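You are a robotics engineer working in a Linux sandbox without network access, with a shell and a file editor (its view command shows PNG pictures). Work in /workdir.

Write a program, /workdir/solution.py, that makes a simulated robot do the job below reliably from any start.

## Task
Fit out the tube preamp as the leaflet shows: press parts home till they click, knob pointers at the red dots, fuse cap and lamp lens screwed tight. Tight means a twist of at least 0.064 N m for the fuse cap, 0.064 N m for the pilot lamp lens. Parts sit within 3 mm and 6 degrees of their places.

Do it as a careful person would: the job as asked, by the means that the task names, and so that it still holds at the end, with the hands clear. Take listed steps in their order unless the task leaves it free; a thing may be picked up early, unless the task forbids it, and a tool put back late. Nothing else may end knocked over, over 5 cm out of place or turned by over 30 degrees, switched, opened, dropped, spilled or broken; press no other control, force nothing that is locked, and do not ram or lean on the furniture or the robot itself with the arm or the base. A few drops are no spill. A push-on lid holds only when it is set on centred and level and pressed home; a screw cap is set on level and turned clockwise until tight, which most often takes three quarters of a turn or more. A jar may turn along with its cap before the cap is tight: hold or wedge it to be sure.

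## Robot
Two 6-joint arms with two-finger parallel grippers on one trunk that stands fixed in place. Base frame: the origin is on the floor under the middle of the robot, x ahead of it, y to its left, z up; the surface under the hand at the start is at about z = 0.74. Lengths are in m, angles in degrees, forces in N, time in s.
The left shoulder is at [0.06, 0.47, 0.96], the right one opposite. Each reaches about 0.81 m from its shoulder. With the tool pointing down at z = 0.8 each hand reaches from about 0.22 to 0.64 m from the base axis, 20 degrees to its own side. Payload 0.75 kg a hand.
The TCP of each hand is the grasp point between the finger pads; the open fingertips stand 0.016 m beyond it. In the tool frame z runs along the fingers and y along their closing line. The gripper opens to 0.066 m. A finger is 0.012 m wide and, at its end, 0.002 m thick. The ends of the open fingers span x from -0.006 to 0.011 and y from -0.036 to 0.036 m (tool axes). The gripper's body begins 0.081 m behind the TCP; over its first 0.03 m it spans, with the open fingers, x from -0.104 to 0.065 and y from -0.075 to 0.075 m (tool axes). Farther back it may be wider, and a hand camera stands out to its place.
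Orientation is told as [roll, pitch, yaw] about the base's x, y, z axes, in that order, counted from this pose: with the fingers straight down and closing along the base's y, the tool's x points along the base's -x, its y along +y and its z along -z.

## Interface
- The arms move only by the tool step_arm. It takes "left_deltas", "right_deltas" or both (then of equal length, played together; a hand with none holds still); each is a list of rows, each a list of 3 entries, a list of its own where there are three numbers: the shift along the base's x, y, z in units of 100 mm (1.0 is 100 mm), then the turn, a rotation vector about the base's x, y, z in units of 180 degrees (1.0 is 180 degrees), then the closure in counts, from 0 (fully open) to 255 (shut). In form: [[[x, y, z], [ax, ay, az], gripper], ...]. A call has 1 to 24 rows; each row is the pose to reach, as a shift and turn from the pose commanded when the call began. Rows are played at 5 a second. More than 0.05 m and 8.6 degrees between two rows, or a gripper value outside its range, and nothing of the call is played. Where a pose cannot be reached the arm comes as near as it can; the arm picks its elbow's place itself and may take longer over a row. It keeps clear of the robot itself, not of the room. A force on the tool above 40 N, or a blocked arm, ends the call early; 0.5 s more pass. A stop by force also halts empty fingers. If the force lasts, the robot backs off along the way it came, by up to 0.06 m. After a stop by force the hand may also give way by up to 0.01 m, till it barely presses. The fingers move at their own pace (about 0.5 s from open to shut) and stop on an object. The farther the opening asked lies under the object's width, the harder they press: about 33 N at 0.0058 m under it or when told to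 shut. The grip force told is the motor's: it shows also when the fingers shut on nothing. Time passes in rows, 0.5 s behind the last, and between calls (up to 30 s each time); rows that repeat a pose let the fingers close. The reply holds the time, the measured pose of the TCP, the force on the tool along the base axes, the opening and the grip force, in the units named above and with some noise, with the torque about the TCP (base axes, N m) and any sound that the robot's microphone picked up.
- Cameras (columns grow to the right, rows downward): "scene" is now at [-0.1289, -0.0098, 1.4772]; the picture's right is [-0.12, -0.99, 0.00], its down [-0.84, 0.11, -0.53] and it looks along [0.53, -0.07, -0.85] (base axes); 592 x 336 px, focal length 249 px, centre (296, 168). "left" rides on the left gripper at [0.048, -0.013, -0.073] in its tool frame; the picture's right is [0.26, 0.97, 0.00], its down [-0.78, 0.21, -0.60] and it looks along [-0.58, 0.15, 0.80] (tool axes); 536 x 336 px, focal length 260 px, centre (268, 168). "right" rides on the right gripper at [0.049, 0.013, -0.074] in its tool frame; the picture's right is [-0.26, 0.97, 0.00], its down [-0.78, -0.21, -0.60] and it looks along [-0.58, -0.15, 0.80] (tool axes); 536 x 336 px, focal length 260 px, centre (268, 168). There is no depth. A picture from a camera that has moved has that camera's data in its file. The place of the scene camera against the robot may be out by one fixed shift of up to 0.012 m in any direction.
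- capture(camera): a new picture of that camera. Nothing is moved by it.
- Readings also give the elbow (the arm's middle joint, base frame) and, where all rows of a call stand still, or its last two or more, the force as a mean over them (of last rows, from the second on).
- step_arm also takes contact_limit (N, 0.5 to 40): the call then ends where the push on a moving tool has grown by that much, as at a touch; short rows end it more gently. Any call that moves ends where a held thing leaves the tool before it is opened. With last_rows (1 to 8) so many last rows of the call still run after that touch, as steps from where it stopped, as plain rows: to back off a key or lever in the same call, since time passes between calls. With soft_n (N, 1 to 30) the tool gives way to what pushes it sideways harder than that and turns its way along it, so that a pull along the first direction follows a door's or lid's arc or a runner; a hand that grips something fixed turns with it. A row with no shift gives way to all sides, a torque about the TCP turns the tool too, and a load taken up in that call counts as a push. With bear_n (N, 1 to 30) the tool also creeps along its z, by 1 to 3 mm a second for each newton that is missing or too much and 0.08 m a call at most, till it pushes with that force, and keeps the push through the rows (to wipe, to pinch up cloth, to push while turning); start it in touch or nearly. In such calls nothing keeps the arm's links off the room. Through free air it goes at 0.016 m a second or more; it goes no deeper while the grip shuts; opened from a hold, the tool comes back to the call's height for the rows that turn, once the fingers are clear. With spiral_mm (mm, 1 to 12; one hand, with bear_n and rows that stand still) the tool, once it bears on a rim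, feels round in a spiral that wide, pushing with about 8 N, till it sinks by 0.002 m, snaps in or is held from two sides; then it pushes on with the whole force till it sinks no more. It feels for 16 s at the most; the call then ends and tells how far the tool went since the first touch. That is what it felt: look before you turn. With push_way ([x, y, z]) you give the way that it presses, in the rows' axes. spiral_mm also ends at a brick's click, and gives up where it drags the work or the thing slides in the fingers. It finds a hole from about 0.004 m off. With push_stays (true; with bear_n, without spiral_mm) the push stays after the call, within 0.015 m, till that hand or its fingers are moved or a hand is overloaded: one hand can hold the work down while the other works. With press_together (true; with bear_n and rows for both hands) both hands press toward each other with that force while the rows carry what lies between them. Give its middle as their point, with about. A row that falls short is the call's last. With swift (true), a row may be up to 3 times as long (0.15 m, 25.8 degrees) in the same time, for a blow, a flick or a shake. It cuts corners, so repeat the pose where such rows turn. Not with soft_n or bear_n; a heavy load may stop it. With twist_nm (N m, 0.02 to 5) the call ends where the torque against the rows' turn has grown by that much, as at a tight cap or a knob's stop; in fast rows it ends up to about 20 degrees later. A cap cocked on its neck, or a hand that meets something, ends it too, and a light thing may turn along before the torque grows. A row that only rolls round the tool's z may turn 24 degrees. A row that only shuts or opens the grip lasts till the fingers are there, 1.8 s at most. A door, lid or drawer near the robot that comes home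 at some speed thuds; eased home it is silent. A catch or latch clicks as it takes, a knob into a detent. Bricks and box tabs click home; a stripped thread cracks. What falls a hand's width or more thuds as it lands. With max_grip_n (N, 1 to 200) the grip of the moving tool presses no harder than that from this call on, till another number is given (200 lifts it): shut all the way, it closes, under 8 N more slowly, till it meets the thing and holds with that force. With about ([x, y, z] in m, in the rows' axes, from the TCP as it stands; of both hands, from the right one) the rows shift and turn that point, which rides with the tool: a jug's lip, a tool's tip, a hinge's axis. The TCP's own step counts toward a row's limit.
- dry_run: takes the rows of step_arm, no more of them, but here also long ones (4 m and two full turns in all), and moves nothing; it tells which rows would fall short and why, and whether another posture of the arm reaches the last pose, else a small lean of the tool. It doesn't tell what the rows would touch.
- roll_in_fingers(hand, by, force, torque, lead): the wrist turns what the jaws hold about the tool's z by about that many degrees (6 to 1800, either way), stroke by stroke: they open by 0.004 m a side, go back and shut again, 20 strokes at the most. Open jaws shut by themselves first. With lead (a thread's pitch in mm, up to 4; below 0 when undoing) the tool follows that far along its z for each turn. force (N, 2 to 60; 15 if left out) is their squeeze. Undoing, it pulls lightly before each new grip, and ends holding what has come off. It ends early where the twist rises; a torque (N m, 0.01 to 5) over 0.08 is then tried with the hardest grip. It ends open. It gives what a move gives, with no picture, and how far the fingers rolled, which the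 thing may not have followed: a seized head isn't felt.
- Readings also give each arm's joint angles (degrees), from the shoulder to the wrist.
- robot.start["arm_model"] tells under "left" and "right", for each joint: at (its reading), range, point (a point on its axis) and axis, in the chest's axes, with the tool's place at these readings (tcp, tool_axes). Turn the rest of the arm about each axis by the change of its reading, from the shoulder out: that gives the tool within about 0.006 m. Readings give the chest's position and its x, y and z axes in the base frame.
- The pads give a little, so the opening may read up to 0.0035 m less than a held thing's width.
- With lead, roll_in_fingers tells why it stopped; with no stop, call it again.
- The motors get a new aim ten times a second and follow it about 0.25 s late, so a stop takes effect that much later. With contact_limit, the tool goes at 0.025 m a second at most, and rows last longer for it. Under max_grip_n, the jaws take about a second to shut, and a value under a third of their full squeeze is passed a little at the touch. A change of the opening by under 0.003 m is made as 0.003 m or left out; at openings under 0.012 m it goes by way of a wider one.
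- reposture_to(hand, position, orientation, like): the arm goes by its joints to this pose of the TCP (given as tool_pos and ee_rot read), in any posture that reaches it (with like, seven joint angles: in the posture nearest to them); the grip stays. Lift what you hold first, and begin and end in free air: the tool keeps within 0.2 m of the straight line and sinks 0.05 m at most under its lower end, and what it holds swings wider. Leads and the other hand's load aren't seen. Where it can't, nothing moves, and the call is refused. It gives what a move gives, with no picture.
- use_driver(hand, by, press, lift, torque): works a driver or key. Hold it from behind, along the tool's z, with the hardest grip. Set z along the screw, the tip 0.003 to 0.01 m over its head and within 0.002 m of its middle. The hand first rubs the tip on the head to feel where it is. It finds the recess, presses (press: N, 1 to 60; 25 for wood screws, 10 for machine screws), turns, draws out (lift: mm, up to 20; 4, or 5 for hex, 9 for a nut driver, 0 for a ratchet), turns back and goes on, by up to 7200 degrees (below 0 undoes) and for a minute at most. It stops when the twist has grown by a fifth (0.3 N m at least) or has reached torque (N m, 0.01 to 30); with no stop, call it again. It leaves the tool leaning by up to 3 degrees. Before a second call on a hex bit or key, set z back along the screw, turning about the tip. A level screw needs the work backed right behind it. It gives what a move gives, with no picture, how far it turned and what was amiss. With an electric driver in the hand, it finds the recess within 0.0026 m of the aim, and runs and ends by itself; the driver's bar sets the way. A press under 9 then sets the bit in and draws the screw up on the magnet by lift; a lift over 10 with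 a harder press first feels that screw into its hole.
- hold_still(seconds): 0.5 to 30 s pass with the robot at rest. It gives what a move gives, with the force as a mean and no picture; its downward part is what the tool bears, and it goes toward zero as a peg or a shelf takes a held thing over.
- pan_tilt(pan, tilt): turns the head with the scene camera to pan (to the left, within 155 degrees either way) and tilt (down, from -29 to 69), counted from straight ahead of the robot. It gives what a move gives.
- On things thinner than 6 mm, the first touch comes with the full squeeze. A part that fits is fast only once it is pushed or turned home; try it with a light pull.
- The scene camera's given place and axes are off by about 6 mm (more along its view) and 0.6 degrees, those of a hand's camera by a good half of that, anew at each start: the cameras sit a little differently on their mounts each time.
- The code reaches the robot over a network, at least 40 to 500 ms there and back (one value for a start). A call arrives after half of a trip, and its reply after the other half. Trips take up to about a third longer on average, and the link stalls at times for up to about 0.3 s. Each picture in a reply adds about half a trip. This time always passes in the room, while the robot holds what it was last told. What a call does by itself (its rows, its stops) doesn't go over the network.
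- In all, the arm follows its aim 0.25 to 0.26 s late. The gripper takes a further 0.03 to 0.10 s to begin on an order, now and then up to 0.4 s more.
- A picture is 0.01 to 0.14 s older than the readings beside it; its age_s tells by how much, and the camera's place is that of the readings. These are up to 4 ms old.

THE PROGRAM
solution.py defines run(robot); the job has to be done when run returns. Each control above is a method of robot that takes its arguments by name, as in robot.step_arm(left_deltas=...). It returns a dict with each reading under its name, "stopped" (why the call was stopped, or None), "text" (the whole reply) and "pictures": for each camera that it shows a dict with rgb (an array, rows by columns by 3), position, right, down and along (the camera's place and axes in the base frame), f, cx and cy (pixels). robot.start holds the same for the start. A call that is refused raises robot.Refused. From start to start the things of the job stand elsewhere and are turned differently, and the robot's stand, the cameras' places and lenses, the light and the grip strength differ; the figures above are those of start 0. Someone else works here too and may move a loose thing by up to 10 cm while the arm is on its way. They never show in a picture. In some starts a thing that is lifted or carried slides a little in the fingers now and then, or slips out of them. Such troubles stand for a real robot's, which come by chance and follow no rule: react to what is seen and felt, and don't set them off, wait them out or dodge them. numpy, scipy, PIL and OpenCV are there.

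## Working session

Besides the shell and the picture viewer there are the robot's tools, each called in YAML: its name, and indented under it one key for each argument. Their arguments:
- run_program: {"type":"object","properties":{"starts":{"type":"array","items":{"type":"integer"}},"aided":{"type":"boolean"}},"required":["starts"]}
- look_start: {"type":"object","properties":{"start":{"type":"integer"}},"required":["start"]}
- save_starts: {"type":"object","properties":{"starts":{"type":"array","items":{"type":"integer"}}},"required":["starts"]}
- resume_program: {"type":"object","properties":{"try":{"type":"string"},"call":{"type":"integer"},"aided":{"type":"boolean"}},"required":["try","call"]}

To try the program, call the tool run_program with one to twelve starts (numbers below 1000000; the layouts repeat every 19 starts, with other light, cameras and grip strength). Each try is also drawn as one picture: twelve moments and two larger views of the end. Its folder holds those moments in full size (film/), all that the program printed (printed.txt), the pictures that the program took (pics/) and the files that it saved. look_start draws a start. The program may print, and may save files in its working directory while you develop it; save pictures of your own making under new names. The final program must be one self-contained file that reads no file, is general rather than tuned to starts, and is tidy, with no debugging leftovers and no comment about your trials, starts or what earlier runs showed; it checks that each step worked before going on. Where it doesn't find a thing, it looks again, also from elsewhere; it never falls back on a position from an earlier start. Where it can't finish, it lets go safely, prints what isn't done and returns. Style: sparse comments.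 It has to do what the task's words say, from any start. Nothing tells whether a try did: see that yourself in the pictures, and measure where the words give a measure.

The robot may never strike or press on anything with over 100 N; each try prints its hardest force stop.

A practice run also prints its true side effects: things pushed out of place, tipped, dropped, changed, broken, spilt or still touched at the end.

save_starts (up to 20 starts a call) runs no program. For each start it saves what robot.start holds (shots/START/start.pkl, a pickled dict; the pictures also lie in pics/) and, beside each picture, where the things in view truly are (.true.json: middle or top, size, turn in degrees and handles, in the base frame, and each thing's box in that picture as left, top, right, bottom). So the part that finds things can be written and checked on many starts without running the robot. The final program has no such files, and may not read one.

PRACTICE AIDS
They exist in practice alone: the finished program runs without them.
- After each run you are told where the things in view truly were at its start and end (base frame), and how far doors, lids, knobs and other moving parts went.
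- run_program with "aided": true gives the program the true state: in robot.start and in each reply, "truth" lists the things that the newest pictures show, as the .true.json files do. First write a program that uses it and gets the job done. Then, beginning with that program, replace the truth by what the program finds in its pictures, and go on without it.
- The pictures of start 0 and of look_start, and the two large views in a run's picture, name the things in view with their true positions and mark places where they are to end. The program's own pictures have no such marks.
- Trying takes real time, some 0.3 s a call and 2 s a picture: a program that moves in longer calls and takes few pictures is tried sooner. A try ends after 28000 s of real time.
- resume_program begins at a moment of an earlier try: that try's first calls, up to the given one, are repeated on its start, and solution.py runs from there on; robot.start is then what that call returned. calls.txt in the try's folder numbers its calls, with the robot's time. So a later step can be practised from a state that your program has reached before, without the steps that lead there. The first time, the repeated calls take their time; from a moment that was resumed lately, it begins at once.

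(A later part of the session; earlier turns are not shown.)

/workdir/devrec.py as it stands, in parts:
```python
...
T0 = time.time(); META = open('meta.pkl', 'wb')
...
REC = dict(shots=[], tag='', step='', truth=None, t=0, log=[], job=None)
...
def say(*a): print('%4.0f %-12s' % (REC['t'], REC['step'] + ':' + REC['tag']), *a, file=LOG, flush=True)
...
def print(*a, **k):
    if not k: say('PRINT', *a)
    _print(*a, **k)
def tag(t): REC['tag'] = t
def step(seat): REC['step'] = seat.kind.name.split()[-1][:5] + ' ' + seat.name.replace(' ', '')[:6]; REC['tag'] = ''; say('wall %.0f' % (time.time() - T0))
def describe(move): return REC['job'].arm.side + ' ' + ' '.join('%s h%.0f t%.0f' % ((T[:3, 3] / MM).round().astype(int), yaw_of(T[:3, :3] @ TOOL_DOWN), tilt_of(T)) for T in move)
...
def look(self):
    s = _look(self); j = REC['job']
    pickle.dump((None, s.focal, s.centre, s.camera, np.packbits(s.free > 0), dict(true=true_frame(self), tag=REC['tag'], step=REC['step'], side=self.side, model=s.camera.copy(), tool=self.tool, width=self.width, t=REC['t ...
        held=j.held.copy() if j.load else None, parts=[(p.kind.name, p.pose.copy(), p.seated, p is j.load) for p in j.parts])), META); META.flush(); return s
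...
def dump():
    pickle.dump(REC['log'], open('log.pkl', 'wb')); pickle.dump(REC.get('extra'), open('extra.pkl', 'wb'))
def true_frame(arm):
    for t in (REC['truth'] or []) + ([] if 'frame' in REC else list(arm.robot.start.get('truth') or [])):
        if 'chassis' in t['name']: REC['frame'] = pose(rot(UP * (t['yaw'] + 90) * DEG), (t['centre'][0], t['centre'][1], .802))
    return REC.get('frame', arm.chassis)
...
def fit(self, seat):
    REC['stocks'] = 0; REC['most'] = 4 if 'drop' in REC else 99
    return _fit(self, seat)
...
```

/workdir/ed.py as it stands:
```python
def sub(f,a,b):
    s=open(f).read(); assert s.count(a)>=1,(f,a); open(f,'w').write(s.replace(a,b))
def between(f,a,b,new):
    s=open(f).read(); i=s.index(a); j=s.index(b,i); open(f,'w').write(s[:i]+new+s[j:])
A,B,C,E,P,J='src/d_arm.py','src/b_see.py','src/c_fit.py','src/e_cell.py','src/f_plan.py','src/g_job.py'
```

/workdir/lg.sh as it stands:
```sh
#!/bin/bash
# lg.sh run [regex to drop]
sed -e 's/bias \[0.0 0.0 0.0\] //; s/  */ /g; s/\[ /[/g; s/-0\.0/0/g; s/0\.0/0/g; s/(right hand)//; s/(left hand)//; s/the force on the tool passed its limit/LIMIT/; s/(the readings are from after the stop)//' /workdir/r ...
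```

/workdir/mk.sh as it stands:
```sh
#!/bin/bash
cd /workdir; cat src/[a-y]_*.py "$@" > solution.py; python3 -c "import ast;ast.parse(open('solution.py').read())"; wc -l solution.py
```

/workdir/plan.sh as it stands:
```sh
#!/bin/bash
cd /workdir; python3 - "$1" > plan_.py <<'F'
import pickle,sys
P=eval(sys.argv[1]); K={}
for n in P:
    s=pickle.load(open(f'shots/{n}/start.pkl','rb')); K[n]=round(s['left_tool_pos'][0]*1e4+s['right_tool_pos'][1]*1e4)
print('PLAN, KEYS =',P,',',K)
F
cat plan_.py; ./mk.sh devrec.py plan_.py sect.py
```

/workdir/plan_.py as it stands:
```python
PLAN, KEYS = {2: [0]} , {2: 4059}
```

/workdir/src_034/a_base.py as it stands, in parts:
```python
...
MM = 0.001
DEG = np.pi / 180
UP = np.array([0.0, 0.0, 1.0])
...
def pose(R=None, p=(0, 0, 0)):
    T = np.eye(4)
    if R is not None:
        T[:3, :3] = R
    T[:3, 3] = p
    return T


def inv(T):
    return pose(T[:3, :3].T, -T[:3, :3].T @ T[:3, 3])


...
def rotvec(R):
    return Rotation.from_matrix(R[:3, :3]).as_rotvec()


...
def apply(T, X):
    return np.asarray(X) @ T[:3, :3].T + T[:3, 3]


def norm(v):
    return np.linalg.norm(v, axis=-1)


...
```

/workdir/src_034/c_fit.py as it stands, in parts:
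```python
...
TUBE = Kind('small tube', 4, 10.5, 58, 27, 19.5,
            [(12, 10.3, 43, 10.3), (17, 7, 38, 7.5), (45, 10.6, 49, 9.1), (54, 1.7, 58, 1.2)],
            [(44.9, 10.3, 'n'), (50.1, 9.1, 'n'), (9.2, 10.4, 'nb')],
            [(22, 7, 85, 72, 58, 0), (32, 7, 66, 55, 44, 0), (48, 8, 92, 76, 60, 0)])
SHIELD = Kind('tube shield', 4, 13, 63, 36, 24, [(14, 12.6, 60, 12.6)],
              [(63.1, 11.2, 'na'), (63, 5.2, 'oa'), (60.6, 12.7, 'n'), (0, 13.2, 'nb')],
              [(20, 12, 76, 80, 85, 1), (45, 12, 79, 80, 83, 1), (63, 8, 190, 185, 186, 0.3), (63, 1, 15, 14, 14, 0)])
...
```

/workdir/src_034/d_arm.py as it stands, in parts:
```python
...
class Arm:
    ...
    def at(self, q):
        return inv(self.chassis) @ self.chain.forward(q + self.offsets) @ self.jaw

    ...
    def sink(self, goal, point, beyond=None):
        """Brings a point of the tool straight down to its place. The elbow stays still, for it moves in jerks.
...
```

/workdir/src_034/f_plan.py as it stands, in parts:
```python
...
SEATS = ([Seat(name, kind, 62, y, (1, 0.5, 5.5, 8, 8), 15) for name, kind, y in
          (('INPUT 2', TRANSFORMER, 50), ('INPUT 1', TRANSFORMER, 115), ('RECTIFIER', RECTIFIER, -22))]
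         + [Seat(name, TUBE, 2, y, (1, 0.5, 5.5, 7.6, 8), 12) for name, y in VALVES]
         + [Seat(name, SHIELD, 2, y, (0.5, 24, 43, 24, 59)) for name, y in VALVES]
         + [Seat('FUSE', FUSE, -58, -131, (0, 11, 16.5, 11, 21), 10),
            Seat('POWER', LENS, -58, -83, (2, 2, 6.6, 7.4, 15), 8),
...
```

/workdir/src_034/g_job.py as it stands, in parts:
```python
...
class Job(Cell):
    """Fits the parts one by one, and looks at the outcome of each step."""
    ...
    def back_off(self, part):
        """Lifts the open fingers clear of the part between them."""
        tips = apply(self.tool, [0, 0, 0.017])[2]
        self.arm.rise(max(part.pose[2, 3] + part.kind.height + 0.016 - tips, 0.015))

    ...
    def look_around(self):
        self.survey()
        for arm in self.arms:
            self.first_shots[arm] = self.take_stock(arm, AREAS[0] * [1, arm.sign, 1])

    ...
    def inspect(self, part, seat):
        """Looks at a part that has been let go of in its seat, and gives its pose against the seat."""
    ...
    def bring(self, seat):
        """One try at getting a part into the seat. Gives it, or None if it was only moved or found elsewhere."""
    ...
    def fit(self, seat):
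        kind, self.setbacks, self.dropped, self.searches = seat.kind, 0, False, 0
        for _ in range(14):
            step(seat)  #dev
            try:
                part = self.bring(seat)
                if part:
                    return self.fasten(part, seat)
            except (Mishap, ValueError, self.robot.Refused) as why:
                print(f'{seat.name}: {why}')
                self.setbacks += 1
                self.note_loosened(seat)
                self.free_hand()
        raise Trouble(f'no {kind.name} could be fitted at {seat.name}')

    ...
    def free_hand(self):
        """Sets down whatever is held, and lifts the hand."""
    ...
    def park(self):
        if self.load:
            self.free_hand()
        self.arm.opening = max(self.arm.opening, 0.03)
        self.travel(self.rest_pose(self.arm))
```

```bash
cd /workdir && ./lg.sh 020_start24 zzz 200 | grep -E "shiel V[42]" | head -70
```

```text
 263 shiel V4: wall 556
 296 shiel V4:stock found 0.59 fuse cap [14.0 -335.0 -50]
 296 shiel V4:stock found 0.58 tube shield [86.0 -275.0 -50]
 296 shiel V4:stock found 0.58 tube shield [87.0 -215.0 -50]
 296 shiel V4:stock found 0.57 level knob [-51.0 -275.0 -50]
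 296 shiel V4:stock found 0.57 lamp lens [88.0 -336.0 -50]
 296 shiel V4:stock found 0.56 tube shield [149.0 -215.0 -50]
 296 shiel V4:stock found 0.56 gain knob [15.0 -214.0 -50]
 296 shiel V4:stock found 0.55 level knob [14.0 -275.0 -50]
 296 shiel V4:stock found 0.54 tube shield [149.0 -275.0 -50]
 296 shiel V4:stock found 0.53 fuse [-51.0 -335.0 -50]
 296 shiel V4:stock found 0.42 gain knob [-51.0 -213.0 -50]
 296 shiel V4:stock relay right [85 -276 -6] h40 t8 [-186 -51 -18] h58 t8
 314 shiel V4:pre locate 0.48 0.59 [1.7 0.1 0.4] yaw 0 | err [-0.3 0.1 0.9] yaw 0 tilt 0
 316 shiel V4:at locate 0.48 0.53 [-0.2 0 0.3] yaw 0 | err [-0.5 0.1 1.2] yaw 0 tilt 0
 316 shiel V4:at grasp error [1.3 0.8 0.4]
 318 shiel V4:shut width 25.2
 318 shiel V4:shut load 0.83 moved [0.2 0.4 0.5] tilt 1 yaw 0 | err [-0.8 0.3 0.2] yaw 0 tilt 0
 327 shiel V4:high load 0.67 moved [0 0 0] tilt 1 yaw 19 bias [0 0.7 -0.2] | err [0.3 0.2 -0.2] yaw 18 tilt 1
 327 shiel V4:down from [-1.5 1.5 23.3]
 330 shiel V4:down lowered [1.0 1.4 3.8] tilt 0.7 F [-1.3 -2.6 9.3]
 334 shiel V4: wall 679
 338 shiel V4: move left [-185 -46 -18] h-60 t20 [0 -20 70] h-44 t20
 341 shiel V4:pre locate 0.34 0.64 [-2.8 -0.4 1.4] yaw 18 | err [-1.8 1.0 1.9] yaw 18 tilt 0
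 343 shiel V4:at locate 0.35 0.54 [-0.2 -1.1 -0.7] yaw 18 | err [-2.0 -0.1 1.1] yaw 18 tilt 0
 343 shiel V4:at grasp error [0.4 0.6 -0.2]
 345 shiel V4:shut width 25.2
 345 shiel V4:shut load 0.88 moved [0 0 0] tilt 0 yaw 18 bias [-1.3 -1.4 0.2] | err [-2.3 0.3 0.2] yaw 18 tilt 0
 351 shiel V4:high load 0.72 moved [0 0 0] tilt 2 yaw 35 | err [-1.4 0.6 0.7] yaw 34 tilt 3
 351 shiel V4:down from [-1.5 1.8 47.2]
 355 shiel V4:down lowered [0.5 0.1 -0.8] tilt 0.4 F [-4.7 3.9 3.7]
 355 shiel V4:down load 0.71 moved [-0.3 0.1 2.8] tilt 2 yaw 35 | err [-0.9 -0.1 -0.3] yaw 35 tilt 2
 355 shiel V4:down entered [-0.9 0.6 22.7] F [-4.7 3.9 3.7]
 358 shiel V4:after inspect 0.61 [-0.5 0.4 1.5] yaw 0 | err [-0.5 0.4 0.5] yaw 22 tilt 0
 360 shiel V4:press goal left [1 -21 81] h-44 t20
 364 shiel V4:press touch [0.5 -2.4 1.3] [2.0 -2.7 4.9]
 365 shiel V4:press push 8 [1.5 -23.8 80.9] [-0.7 0.4 13.3]
 367 shiel V4:press >> heard: snap
 367 shiel V4:press push 14 [1.3 -23.7 79.7] [11.4 -10.6 22.5]
 367 shiel V4:press pressed [0 -2.3 -1.0] [11.4 -10.6 22.5]
 370 shiel V4:after inspect 0.58 [0.1 -0.6 0.4] yaw 0 | err [0.1 -0.6 0.4] yaw 22 tilt 0
 370 shiel V4:after DONE
 441 shiel V2: wall 887
 451 shiel V2: relay right [146 -276 -7] h20 t24 [-187 -53 -19] h58 t24
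 455 shiel V2:pre locate 0.57 0.59 [0.1 0.1 0.7] yaw 0 | err [-0.9 0.1 1.2] yaw 0 tilt 0
 456 shiel V2:at locate 0.55 0.72 [0 0 -0.5] yaw 0 | err [-0.8 0.2 0.7] yaw 0 tilt 0
 456 shiel V2:at grasp error [-1.2 1.9 -1.9]
 458 shiel V2:shut width 24.1
 458 shiel V2:shut load 0.83 moved [0 0 0] tilt 0 yaw 0 | err [-0.4 0.1 -0.3] yaw 1 tilt 0
 468 shiel V2:high load 0.75 moved [0 0 0] tilt 0 yaw 39 bias [0 1.0 0] | err [-0.2 0.2 -0.1] yaw 39 tilt 0
 468 shiel V2:down from [-1.2 0.2 21.4]
 471 shiel V2:down lowered [1.0 1.0 4.1] tilt 0.5 F [-5.9 -8.1 11.2]
 475 shiel V2: wall 953
 479 shiel V2: move left [-184 -49 -18] h-60 t4 [2 78 70] h-37 t4
 482 shiel V2:pre locate 0.33 0.56 [-1.0 -0.8 0.6] yaw 38 | err [-1.0 0.2 1.1] yaw 39 tilt 0
 484 shiel V2:at locate 0.34 0.68 [-0.1 0.2 0.4] yaw 38 | err [-1.2 0.5 1.5] yaw 39 tilt 0
 484 shiel V2:at grasp error [0.4 -0.8 -0.8]
 486 shiel V2:shut width 24.8
 486 shiel V2:shut load 0.90 moved [0.1 0.3 -0.2] tilt 0 yaw 38 bias [-0.1 0.2 0.3] | err [-0.4 0.4 0.4] yaw 39 tilt 0
 493 shiel V2:high load 0.58 moved [0 0 0] tilt 2 yaw 62 bias [0.1 0.2 0.1] | err [0.3 0 0.3] yaw 62 tilt 2
 493 shiel V2:down from [-0.8 0.5 43.8]
 497 shiel V2:down lowered [-1.3 0.3 -2.6] tilt 0.3 F [-12.1 9.3 1.1]
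 497 shiel V2:down load 0.71 moved [0 0 0] tilt 0 yaw 62 bias [0.2 0.1 0.2] | err [-0.1 0.3 0] yaw 62 tilt 0
 497 shiel V2:down entered [-1.3 0.3 21.0] F [-12.1 9.3 1.1]
 499 shiel V2:after inspect 0.49 [-0.6 0.3 2.4] yaw 0 | err [-0.6 0.3 1.4] yaw 69 tilt 0
 501 shiel V2:press goal left [2 78 80] h-37 t0
 505 shiel V2:press touch [-0.8 -0.7 0.8] [3.1 -1.4 6.9]
 507 shiel V2:press push 8 [1.2 77.5 80.1] [-12.3 8.5 12.1]
 508 shiel V2:press >> heard: snap
 508 shiel V2:press push 14 [1.3 77.3 79.1] [11.1 -7.5 23.7]
```

```bash
cd /workdir && grep -n "Seat(name, SHIELD" runs/032_start0/solution.py runs/033_start1/solution.py; ./lg.sh 033_start12 zzz 200 | grep -E "shiel V1" | sed -n 8,40p; echo; ./lg.sh 033_start9 zzz 200 | grep -E "shiel V2" | sed -n 14,40p; echo; ./lg.sh 032_start12 zzz 200 | grep -E "shiel V1" | sed -n 14,36p
```

```text
runs/032_start0/solution.py:1130:         + [Seat(name, SHIELD, 2, y, (0.5, 5, 43, 5, 59)) for name, y in VALVES]
runs/033_start1/solution.py:1130:         + [Seat(name, SHIELD, 2, y, (0.5, 5, 43, 5, 59)) for name, y in VALVES]
 671 shiel V1:high load 1.23 1.20 moved [0 0 0] tilt 0 yaw -0 | err [-0.7 0.6 0.3] yaw 0 tilt 1
 674 shiel V1:down lowered [1.4 0.2 0.6] tilt 0.2 F [-4.6 -11.2 8.9]
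 679 shiel V1: wall 1149
 683 shiel V1: move left [-184 -50 -18] h-50 t0 [2 128 49] h-50 t0
 687 shiel V1:pre locate 1.09 [0.7 -0.5 0.3] yaw -0 | err [-0.5 0.2 0.8] yaw -1 tilt 0
 690 shiel V1:at locate 1.10 [-0.4 0.2 0.2] yaw -0 | err [-0.9 0.3 1.0] yaw -1 tilt 0
 690 shiel V1:at grasp error [-0.2 0.7 -0.6]
 692 shiel V1:shut width 24.5
 692 shiel V1:shut load 1.40 1.06 moved [-0.2 -0.4 0.2] tilt 1 yaw -0 bias [0.7 0.1 -0.5] | err [-1.8 0.4 0.5] yaw 1 tilt 0
 700 shiel V1:high load 0.78 0.74 moved [0 0 0] tilt 4 yaw 0 bias [0.4 -1.0 0.8] | err [-0.6 0.7 0.5] yaw 1 tilt 4
 707 shiel V1:down lowered [0.4 -0.5 3.6] tilt 0.1 F [-17.6 10.6 4.6]
 707 shiel V1:down load 0.95 0.81 moved [-0.7 0.7 1.1] tilt 1 yaw -0 bias [0.6 -0.7 0.8] | err [-0.9 0.3 0.7] yaw 2 tilt 1
 707 shiel V1:down entered [0.4 -0.1 7.7] F [-17.6 10.6 4.6]
 710 shiel V1:down >> heard: pop
 710 shiel V1:after inspect 0.40 [-0.3 -0.1 0.9] yaw 0 | err [0.1 0.8 -0.1] yaw 0 tilt 0
 713 shiel V1:press goal left [2 128 80] h-28 t0
 719 shiel V1:press touch [0.1 -0.7 1.4] [-1.1 1.1 4.2]
 720 shiel V1:press push 8 [2.3 127.4 80.9] [8.8 -5.2 15.5]
 722 shiel V1:press >> heard: snap
 722 shiel V1:press push 14 [1.7 128.0 80] [-12.5 7.1 17.5]
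 723 shiel V1:press push 20 [1.9 128.0 79.8] [13.9 -7.2 33.1]
 725 shiel V1:press >> stopped in row 4 : LIMIT at 40 N ;=
 725 shiel V1:press pressed [-0.1 -0.2 0.1] [-1.6 1.0 1.3]
 730 shiel V1:after inspect 0.51 [-0.4 -0.1 0.4] yaw 0 | err [0.1 -0.2 0.4] yaw 0 tilt 0
 730 shiel V1:press goal left [2 128 80] h-28 t0
 736 shiel V1:press touch [-0.2 0.7 0.2] [-10.3 5.4 1.3]
 737 shiel V1:press push 8 [2.0 128.6 80] [11.1 -6.0 17.0]
 739 shiel V1:press push 14 [2.0 128.6 79.9] [-3.6 2.0 21.0]
 740 shiel V1:press push 20 [2.1 128.7 79.8] [14.0 -7.3 32.6]
 742 shiel V1:press >> stopped in row 4 : LIMIT at 40 N ;=
 742 shiel V1:press pressed [0 0.6 0.1] [-2.2 1.5 1.3]
 747 shiel V1:after inspect 0.52 [-0.3 0 0.3] yaw 0 | err [-0.9 -0.2 0.3] yaw 0 tilt 0
 747 shiel V1:press goal left [2 128 80] h-28 t0

 484 shiel V2:pre locate 1.25 [0 0.1 1.0] yaw -0 | err [-0.5 -0.3 1.5] yaw 0 tilt 0
 486 shiel V2:at locate 1.25 [-0.1 0.1 0.4] yaw -0 | err [-0.6 -0.2 1.9] yaw 0 tilt 0
 486 shiel V2:at grasp error [0.1 1.8 -1.2]
 488 shiel V2:shut width 24.5
 488 shiel V2:shut load 1.35 1.03 moved [-0.4 -0.5 -0.2] tilt 0 yaw -0 bias [-1.4 -0.7 0.9] | err [-1.4 0.7 1.9] yaw 1 tilt 0
 495 shiel V2:high load 0.71 0.67 moved [0 0 0] tilt 3 yaw 0 bias [-0.1 -0.5 0] | err [-0.3 0.1 1.5] yaw 1 tilt 3
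 495 shiel V2:high INJECT off
 501 shiel V2:down >> heard: pop
 501 shiel V2:down lowered [-0.6 -0.3 2.0] tilt 0.9 F [-10.6 6.7 6.8]
 501 shiel V2:down load 0.96 0.45 moved [0.3 -1.9 5.8] tilt 5 yaw -0 bias [-0.2 -0.3 -0.1] | err [0.3 -0.5 0.4] yaw 4 tilt 4
 501 shiel V2:down entered [-1.2 1.8 8.5] F [-10.6 6.7 6.8]
 504 shiel V2:down >> heard: snap
 504 shiel V2:after inspect 0.48 [-0.6 0.1 2.4] yaw 0 | err [0.1 0 1.4] yaw 3 tilt 0
 506 shiel V2:press goal left [2 78 80] h-33 t0
 511 shiel V2:press touch [0.7 0.1 0.9] [-2.8 2.2 4.4]
 512 shiel V2:press push 8 [3.4 78.2 80.2] [-12.7 8.1 10.9]
 514 shiel V2:press >> heard: snap
 514 shiel V2:press push 14 [3.3 78.7 79.0] [5.5 -3.8 24.2]
 514 shiel V2:press pressed [1.4 0.7 -1.0] [5.5 -3.8 24.2]
 518 shiel V2:after inspect 0.47 [-0.2 -0.2 -0.3] yaw 0 | err [0.5 -0.3 -0.3] yaw 3 tilt 0
 518 shiel V2:after DONE

 540 shiel V1:at grasp error [-0.2 0.4 -0.2]
 542 shiel V1:shut width 24.5
 542 shiel V1:shut load 1.41 1.25 moved [-0.1 -0.3 0.2] tilt 0 yaw -0 bias [0.7 0 -0.4] | err [-0.8 0.3 0.3] yaw 1 tilt 0
 550 shiel V1:high load 0.80 0.77 moved [0 0 0] tilt 4 yaw 0 bias [0.1 -0.7 1.0] | err [-0.7 0.7 0.5] yaw 1 tilt 4
 557 shiel V1:down lowered [0.6 -0.3 3.3] tilt 0.2 F [-10.2 6.6 6.0]
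 557 shiel V1:down load 1.01 0.95 moved [0.1 -0.2 0] tilt 1 yaw -0 bias [0.5 -0.5 1.1] | err [-1.0 0.8 1.2] yaw 1 tilt 0
 557 shiel V1:down entered [0.5 -0.2 8.2] F [-10.2 6.6 6.0]
 560 shiel V1:after inspect 0.51 [0.8 0 8.5] yaw 0 | err [-0.7 0.8 1.5] yaw 2 tilt 0
 563 shiel V1:press goal left [2 128 80] h-28 t0
 569 shiel V1:press >> heard: pop
 569 shiel V1:press touch [2.6 -0.1 7.9] [-13.1 7.2 5.7]
 570 shiel V1:press push 8 [5.5 127.7 87.5] [13.7 -8.1 16.0]
 572 shiel V1:press push 14 [6.4 128.1 87.6] [6.1 -3.2 21.9]
 574 shiel V1:press push 20 [8.4 127.5 87.2] [-10.5 6.1 23.5]
 575 shiel V1:press >> heard: snap
 575 shiel V1:press push 25 [6.9 128.2 80.1] [-0.6 0.3 30.6]
 577 shiel V1:press >> stopped in row 4 : LIMIT at 40 N ;=
 577 shiel V1:press pressed [5.1 -0.2 0.4] [-1.8 1.6 2.7]
 582 shiel V1:after inspect 0.55 [-0.1 -0.2 -0.7] yaw 0 | err [-0.7 -0.4 -0.7] yaw 2 tilt 0
 582 shiel V1:press goal left [2 128 80] h-28 t0
 588 shiel V1:press touch [-0.8 -1.3 0.1] [-13.0 8.0 2.2]
 589 shiel V1:press push 8 [1.5 126.7 79.9] [10.7 -5.7 17.7]
 591 shiel V1:press push 14 [1.5 126.7 79.8] [0.4 0.7 22.2]
```

```bash
cd /workdir && cat > exp7.py <<'F'

import os
RNG = np.random.default_rng(int.from_bytes(os.urandom(4), 'little'))
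def true_shield(job, T):
    W = true_frame(job.arm); p = apply(T, UP * SHIELD.height / 2)
    for t in REC['truth'] or []:
        c = apply(inv(W), t['centre'])
        if 'shield' in t['name'] and norm((c - p)[:2]) < .012:
            return dict(c=(c / MM).round(1).tolist(), yaw=round(t['yaw'] + 90 - rotvec(W)[2] / DEG, 1), tilt=t['tilt'])
_enter = Job.enter
def enter(self, seat, put):
    if seat.kind is not SHIELD: return _enter(self, seat, put)
    S = REC['S'] = dict(seat=seat.name, xy=(seat.pose[:2, 3] / MM).tolist(), before=REC.get('before'), first=REC.get('first'))
    r = _enter(self, seat, put)
    S['at24'] = true_shield(self, self.tool @ self.held); S['foot24'] = ((self.foot - seat.pose[:3, 3]) / MM).round(1).tolist(); S['heard24'] = self.arm.heard
    h = RNG.choice([10.5, 12, 14, 17]) * MM; gain = int(RNG.integers(2))
    shift = seat.at(h)[:3, 3] - self.foot
    shift[:2] = gain * np.clip(shift[:2], -MM, MM)
    self.sink(pose(None, shift) @ self.tool, self.held[:3, 3], 0)
    S.update(h=h / MM, gain=gain, foot=((self.foot - seat.pose[:3, 3]) / MM).round(1).tolist())
    self.look()
    S['low'] = true_shield(self, self.tool @ self.held); S['heardlow'] = self.arm.heard
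    return r
Job.enter = enter
_shut = Job.shut
def shut(self, part, force):
    if part.kind is SHIELD: REC['before'] = true_shield(self, part.pose)
    return _shut(self, part, force)
Job.shut = shut

def run(robot):
    key = round(robot.start['left_tool_pos'][0] * 1e4 + robot.start['right_tool_pos'][1] * 1e4)
    n, which = min(PLAN.items(), key=lambda e: abs(KEYS[e[0]] - key))
    say('start', n, which)
    out = open('samples.txt', 'w')
    try:
        job = Job(robot); job.look_around()
        for k in which: job.fit(SEATS[k])
        for k in which:
            seat = SEATS[k + 4]; done = 0; part = None
            for _ in range(12):
                if done >= 7: break
                step(seat); REC['first'] = done == 0
                try:
                    part = job.bring(seat)
                    if not part: continue
                    rel = job.inspect(part, seat); S = REC['S']
                    S.update(after=true_shield(job, part.pose), seen=(rel[:3, 3] / MM).round(1).tolist(), heard=job.arm.heard)
                    print(repr(S), file=out, flush=True); done += 1
                    job.back_off(part)
                except Mishap as why:
                    print(f'{seat.name}: {why}'); job.free_hand()
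            if part: part.seated = True
        job.park()
    except Exception: print(traceback.format_exc())
    finally: say('wall %.0f' % (time.time() - T0)); dump()
F
ls shots | tr '\n' ' '; ./plan.sh "{0:[3,5],1:[4,6],2:[3,5],3:[4,6],4:[3,5],6:[4,6],7:[3,5],8:[4,6],9:[3,5],12:[4,6],13:[3,5],14:[3,5]}" && ./mk.sh devrec.py plan_.py exp7.py
```

```text
0 1 10 11 12 13 14 15 16 17 18 2 3 4 47 5 6 7 8 9 PLAN, KEYS = {0: [3, 5], 1: [4, 6], 2: [3, 5], 3: [4, 6], 4: [3, 5], 6: [4, 6], 7: [3, 5], 8: [4, 6], 9: [3, 5], 12: [4, 6], 13: [3, 5], 14: [3, 5]} , {0: 1995, 1: 3222, 2: 4059, 3: 2880, 4: -3498, 6: 4251, 7: -3871, 8: 2513, 9: 2711, 12: 3119, 13: -2436, 14: -3605}
2003 solution.py
2021 solution.py
```

```bash
cd /workdir && python3 - <<'F'
from ed import *
sub('exp7.py',"        for k in which:\n            seat = SEATS[k + 4]","        for p in job.parts: p.seated |= p.kind is TUBE\n        for k in which:\n            seat = SEATS[k + 4]")
F
./mk.sh devrec.py plan_.py exp7.py
```

```text
2022 solution.py
```

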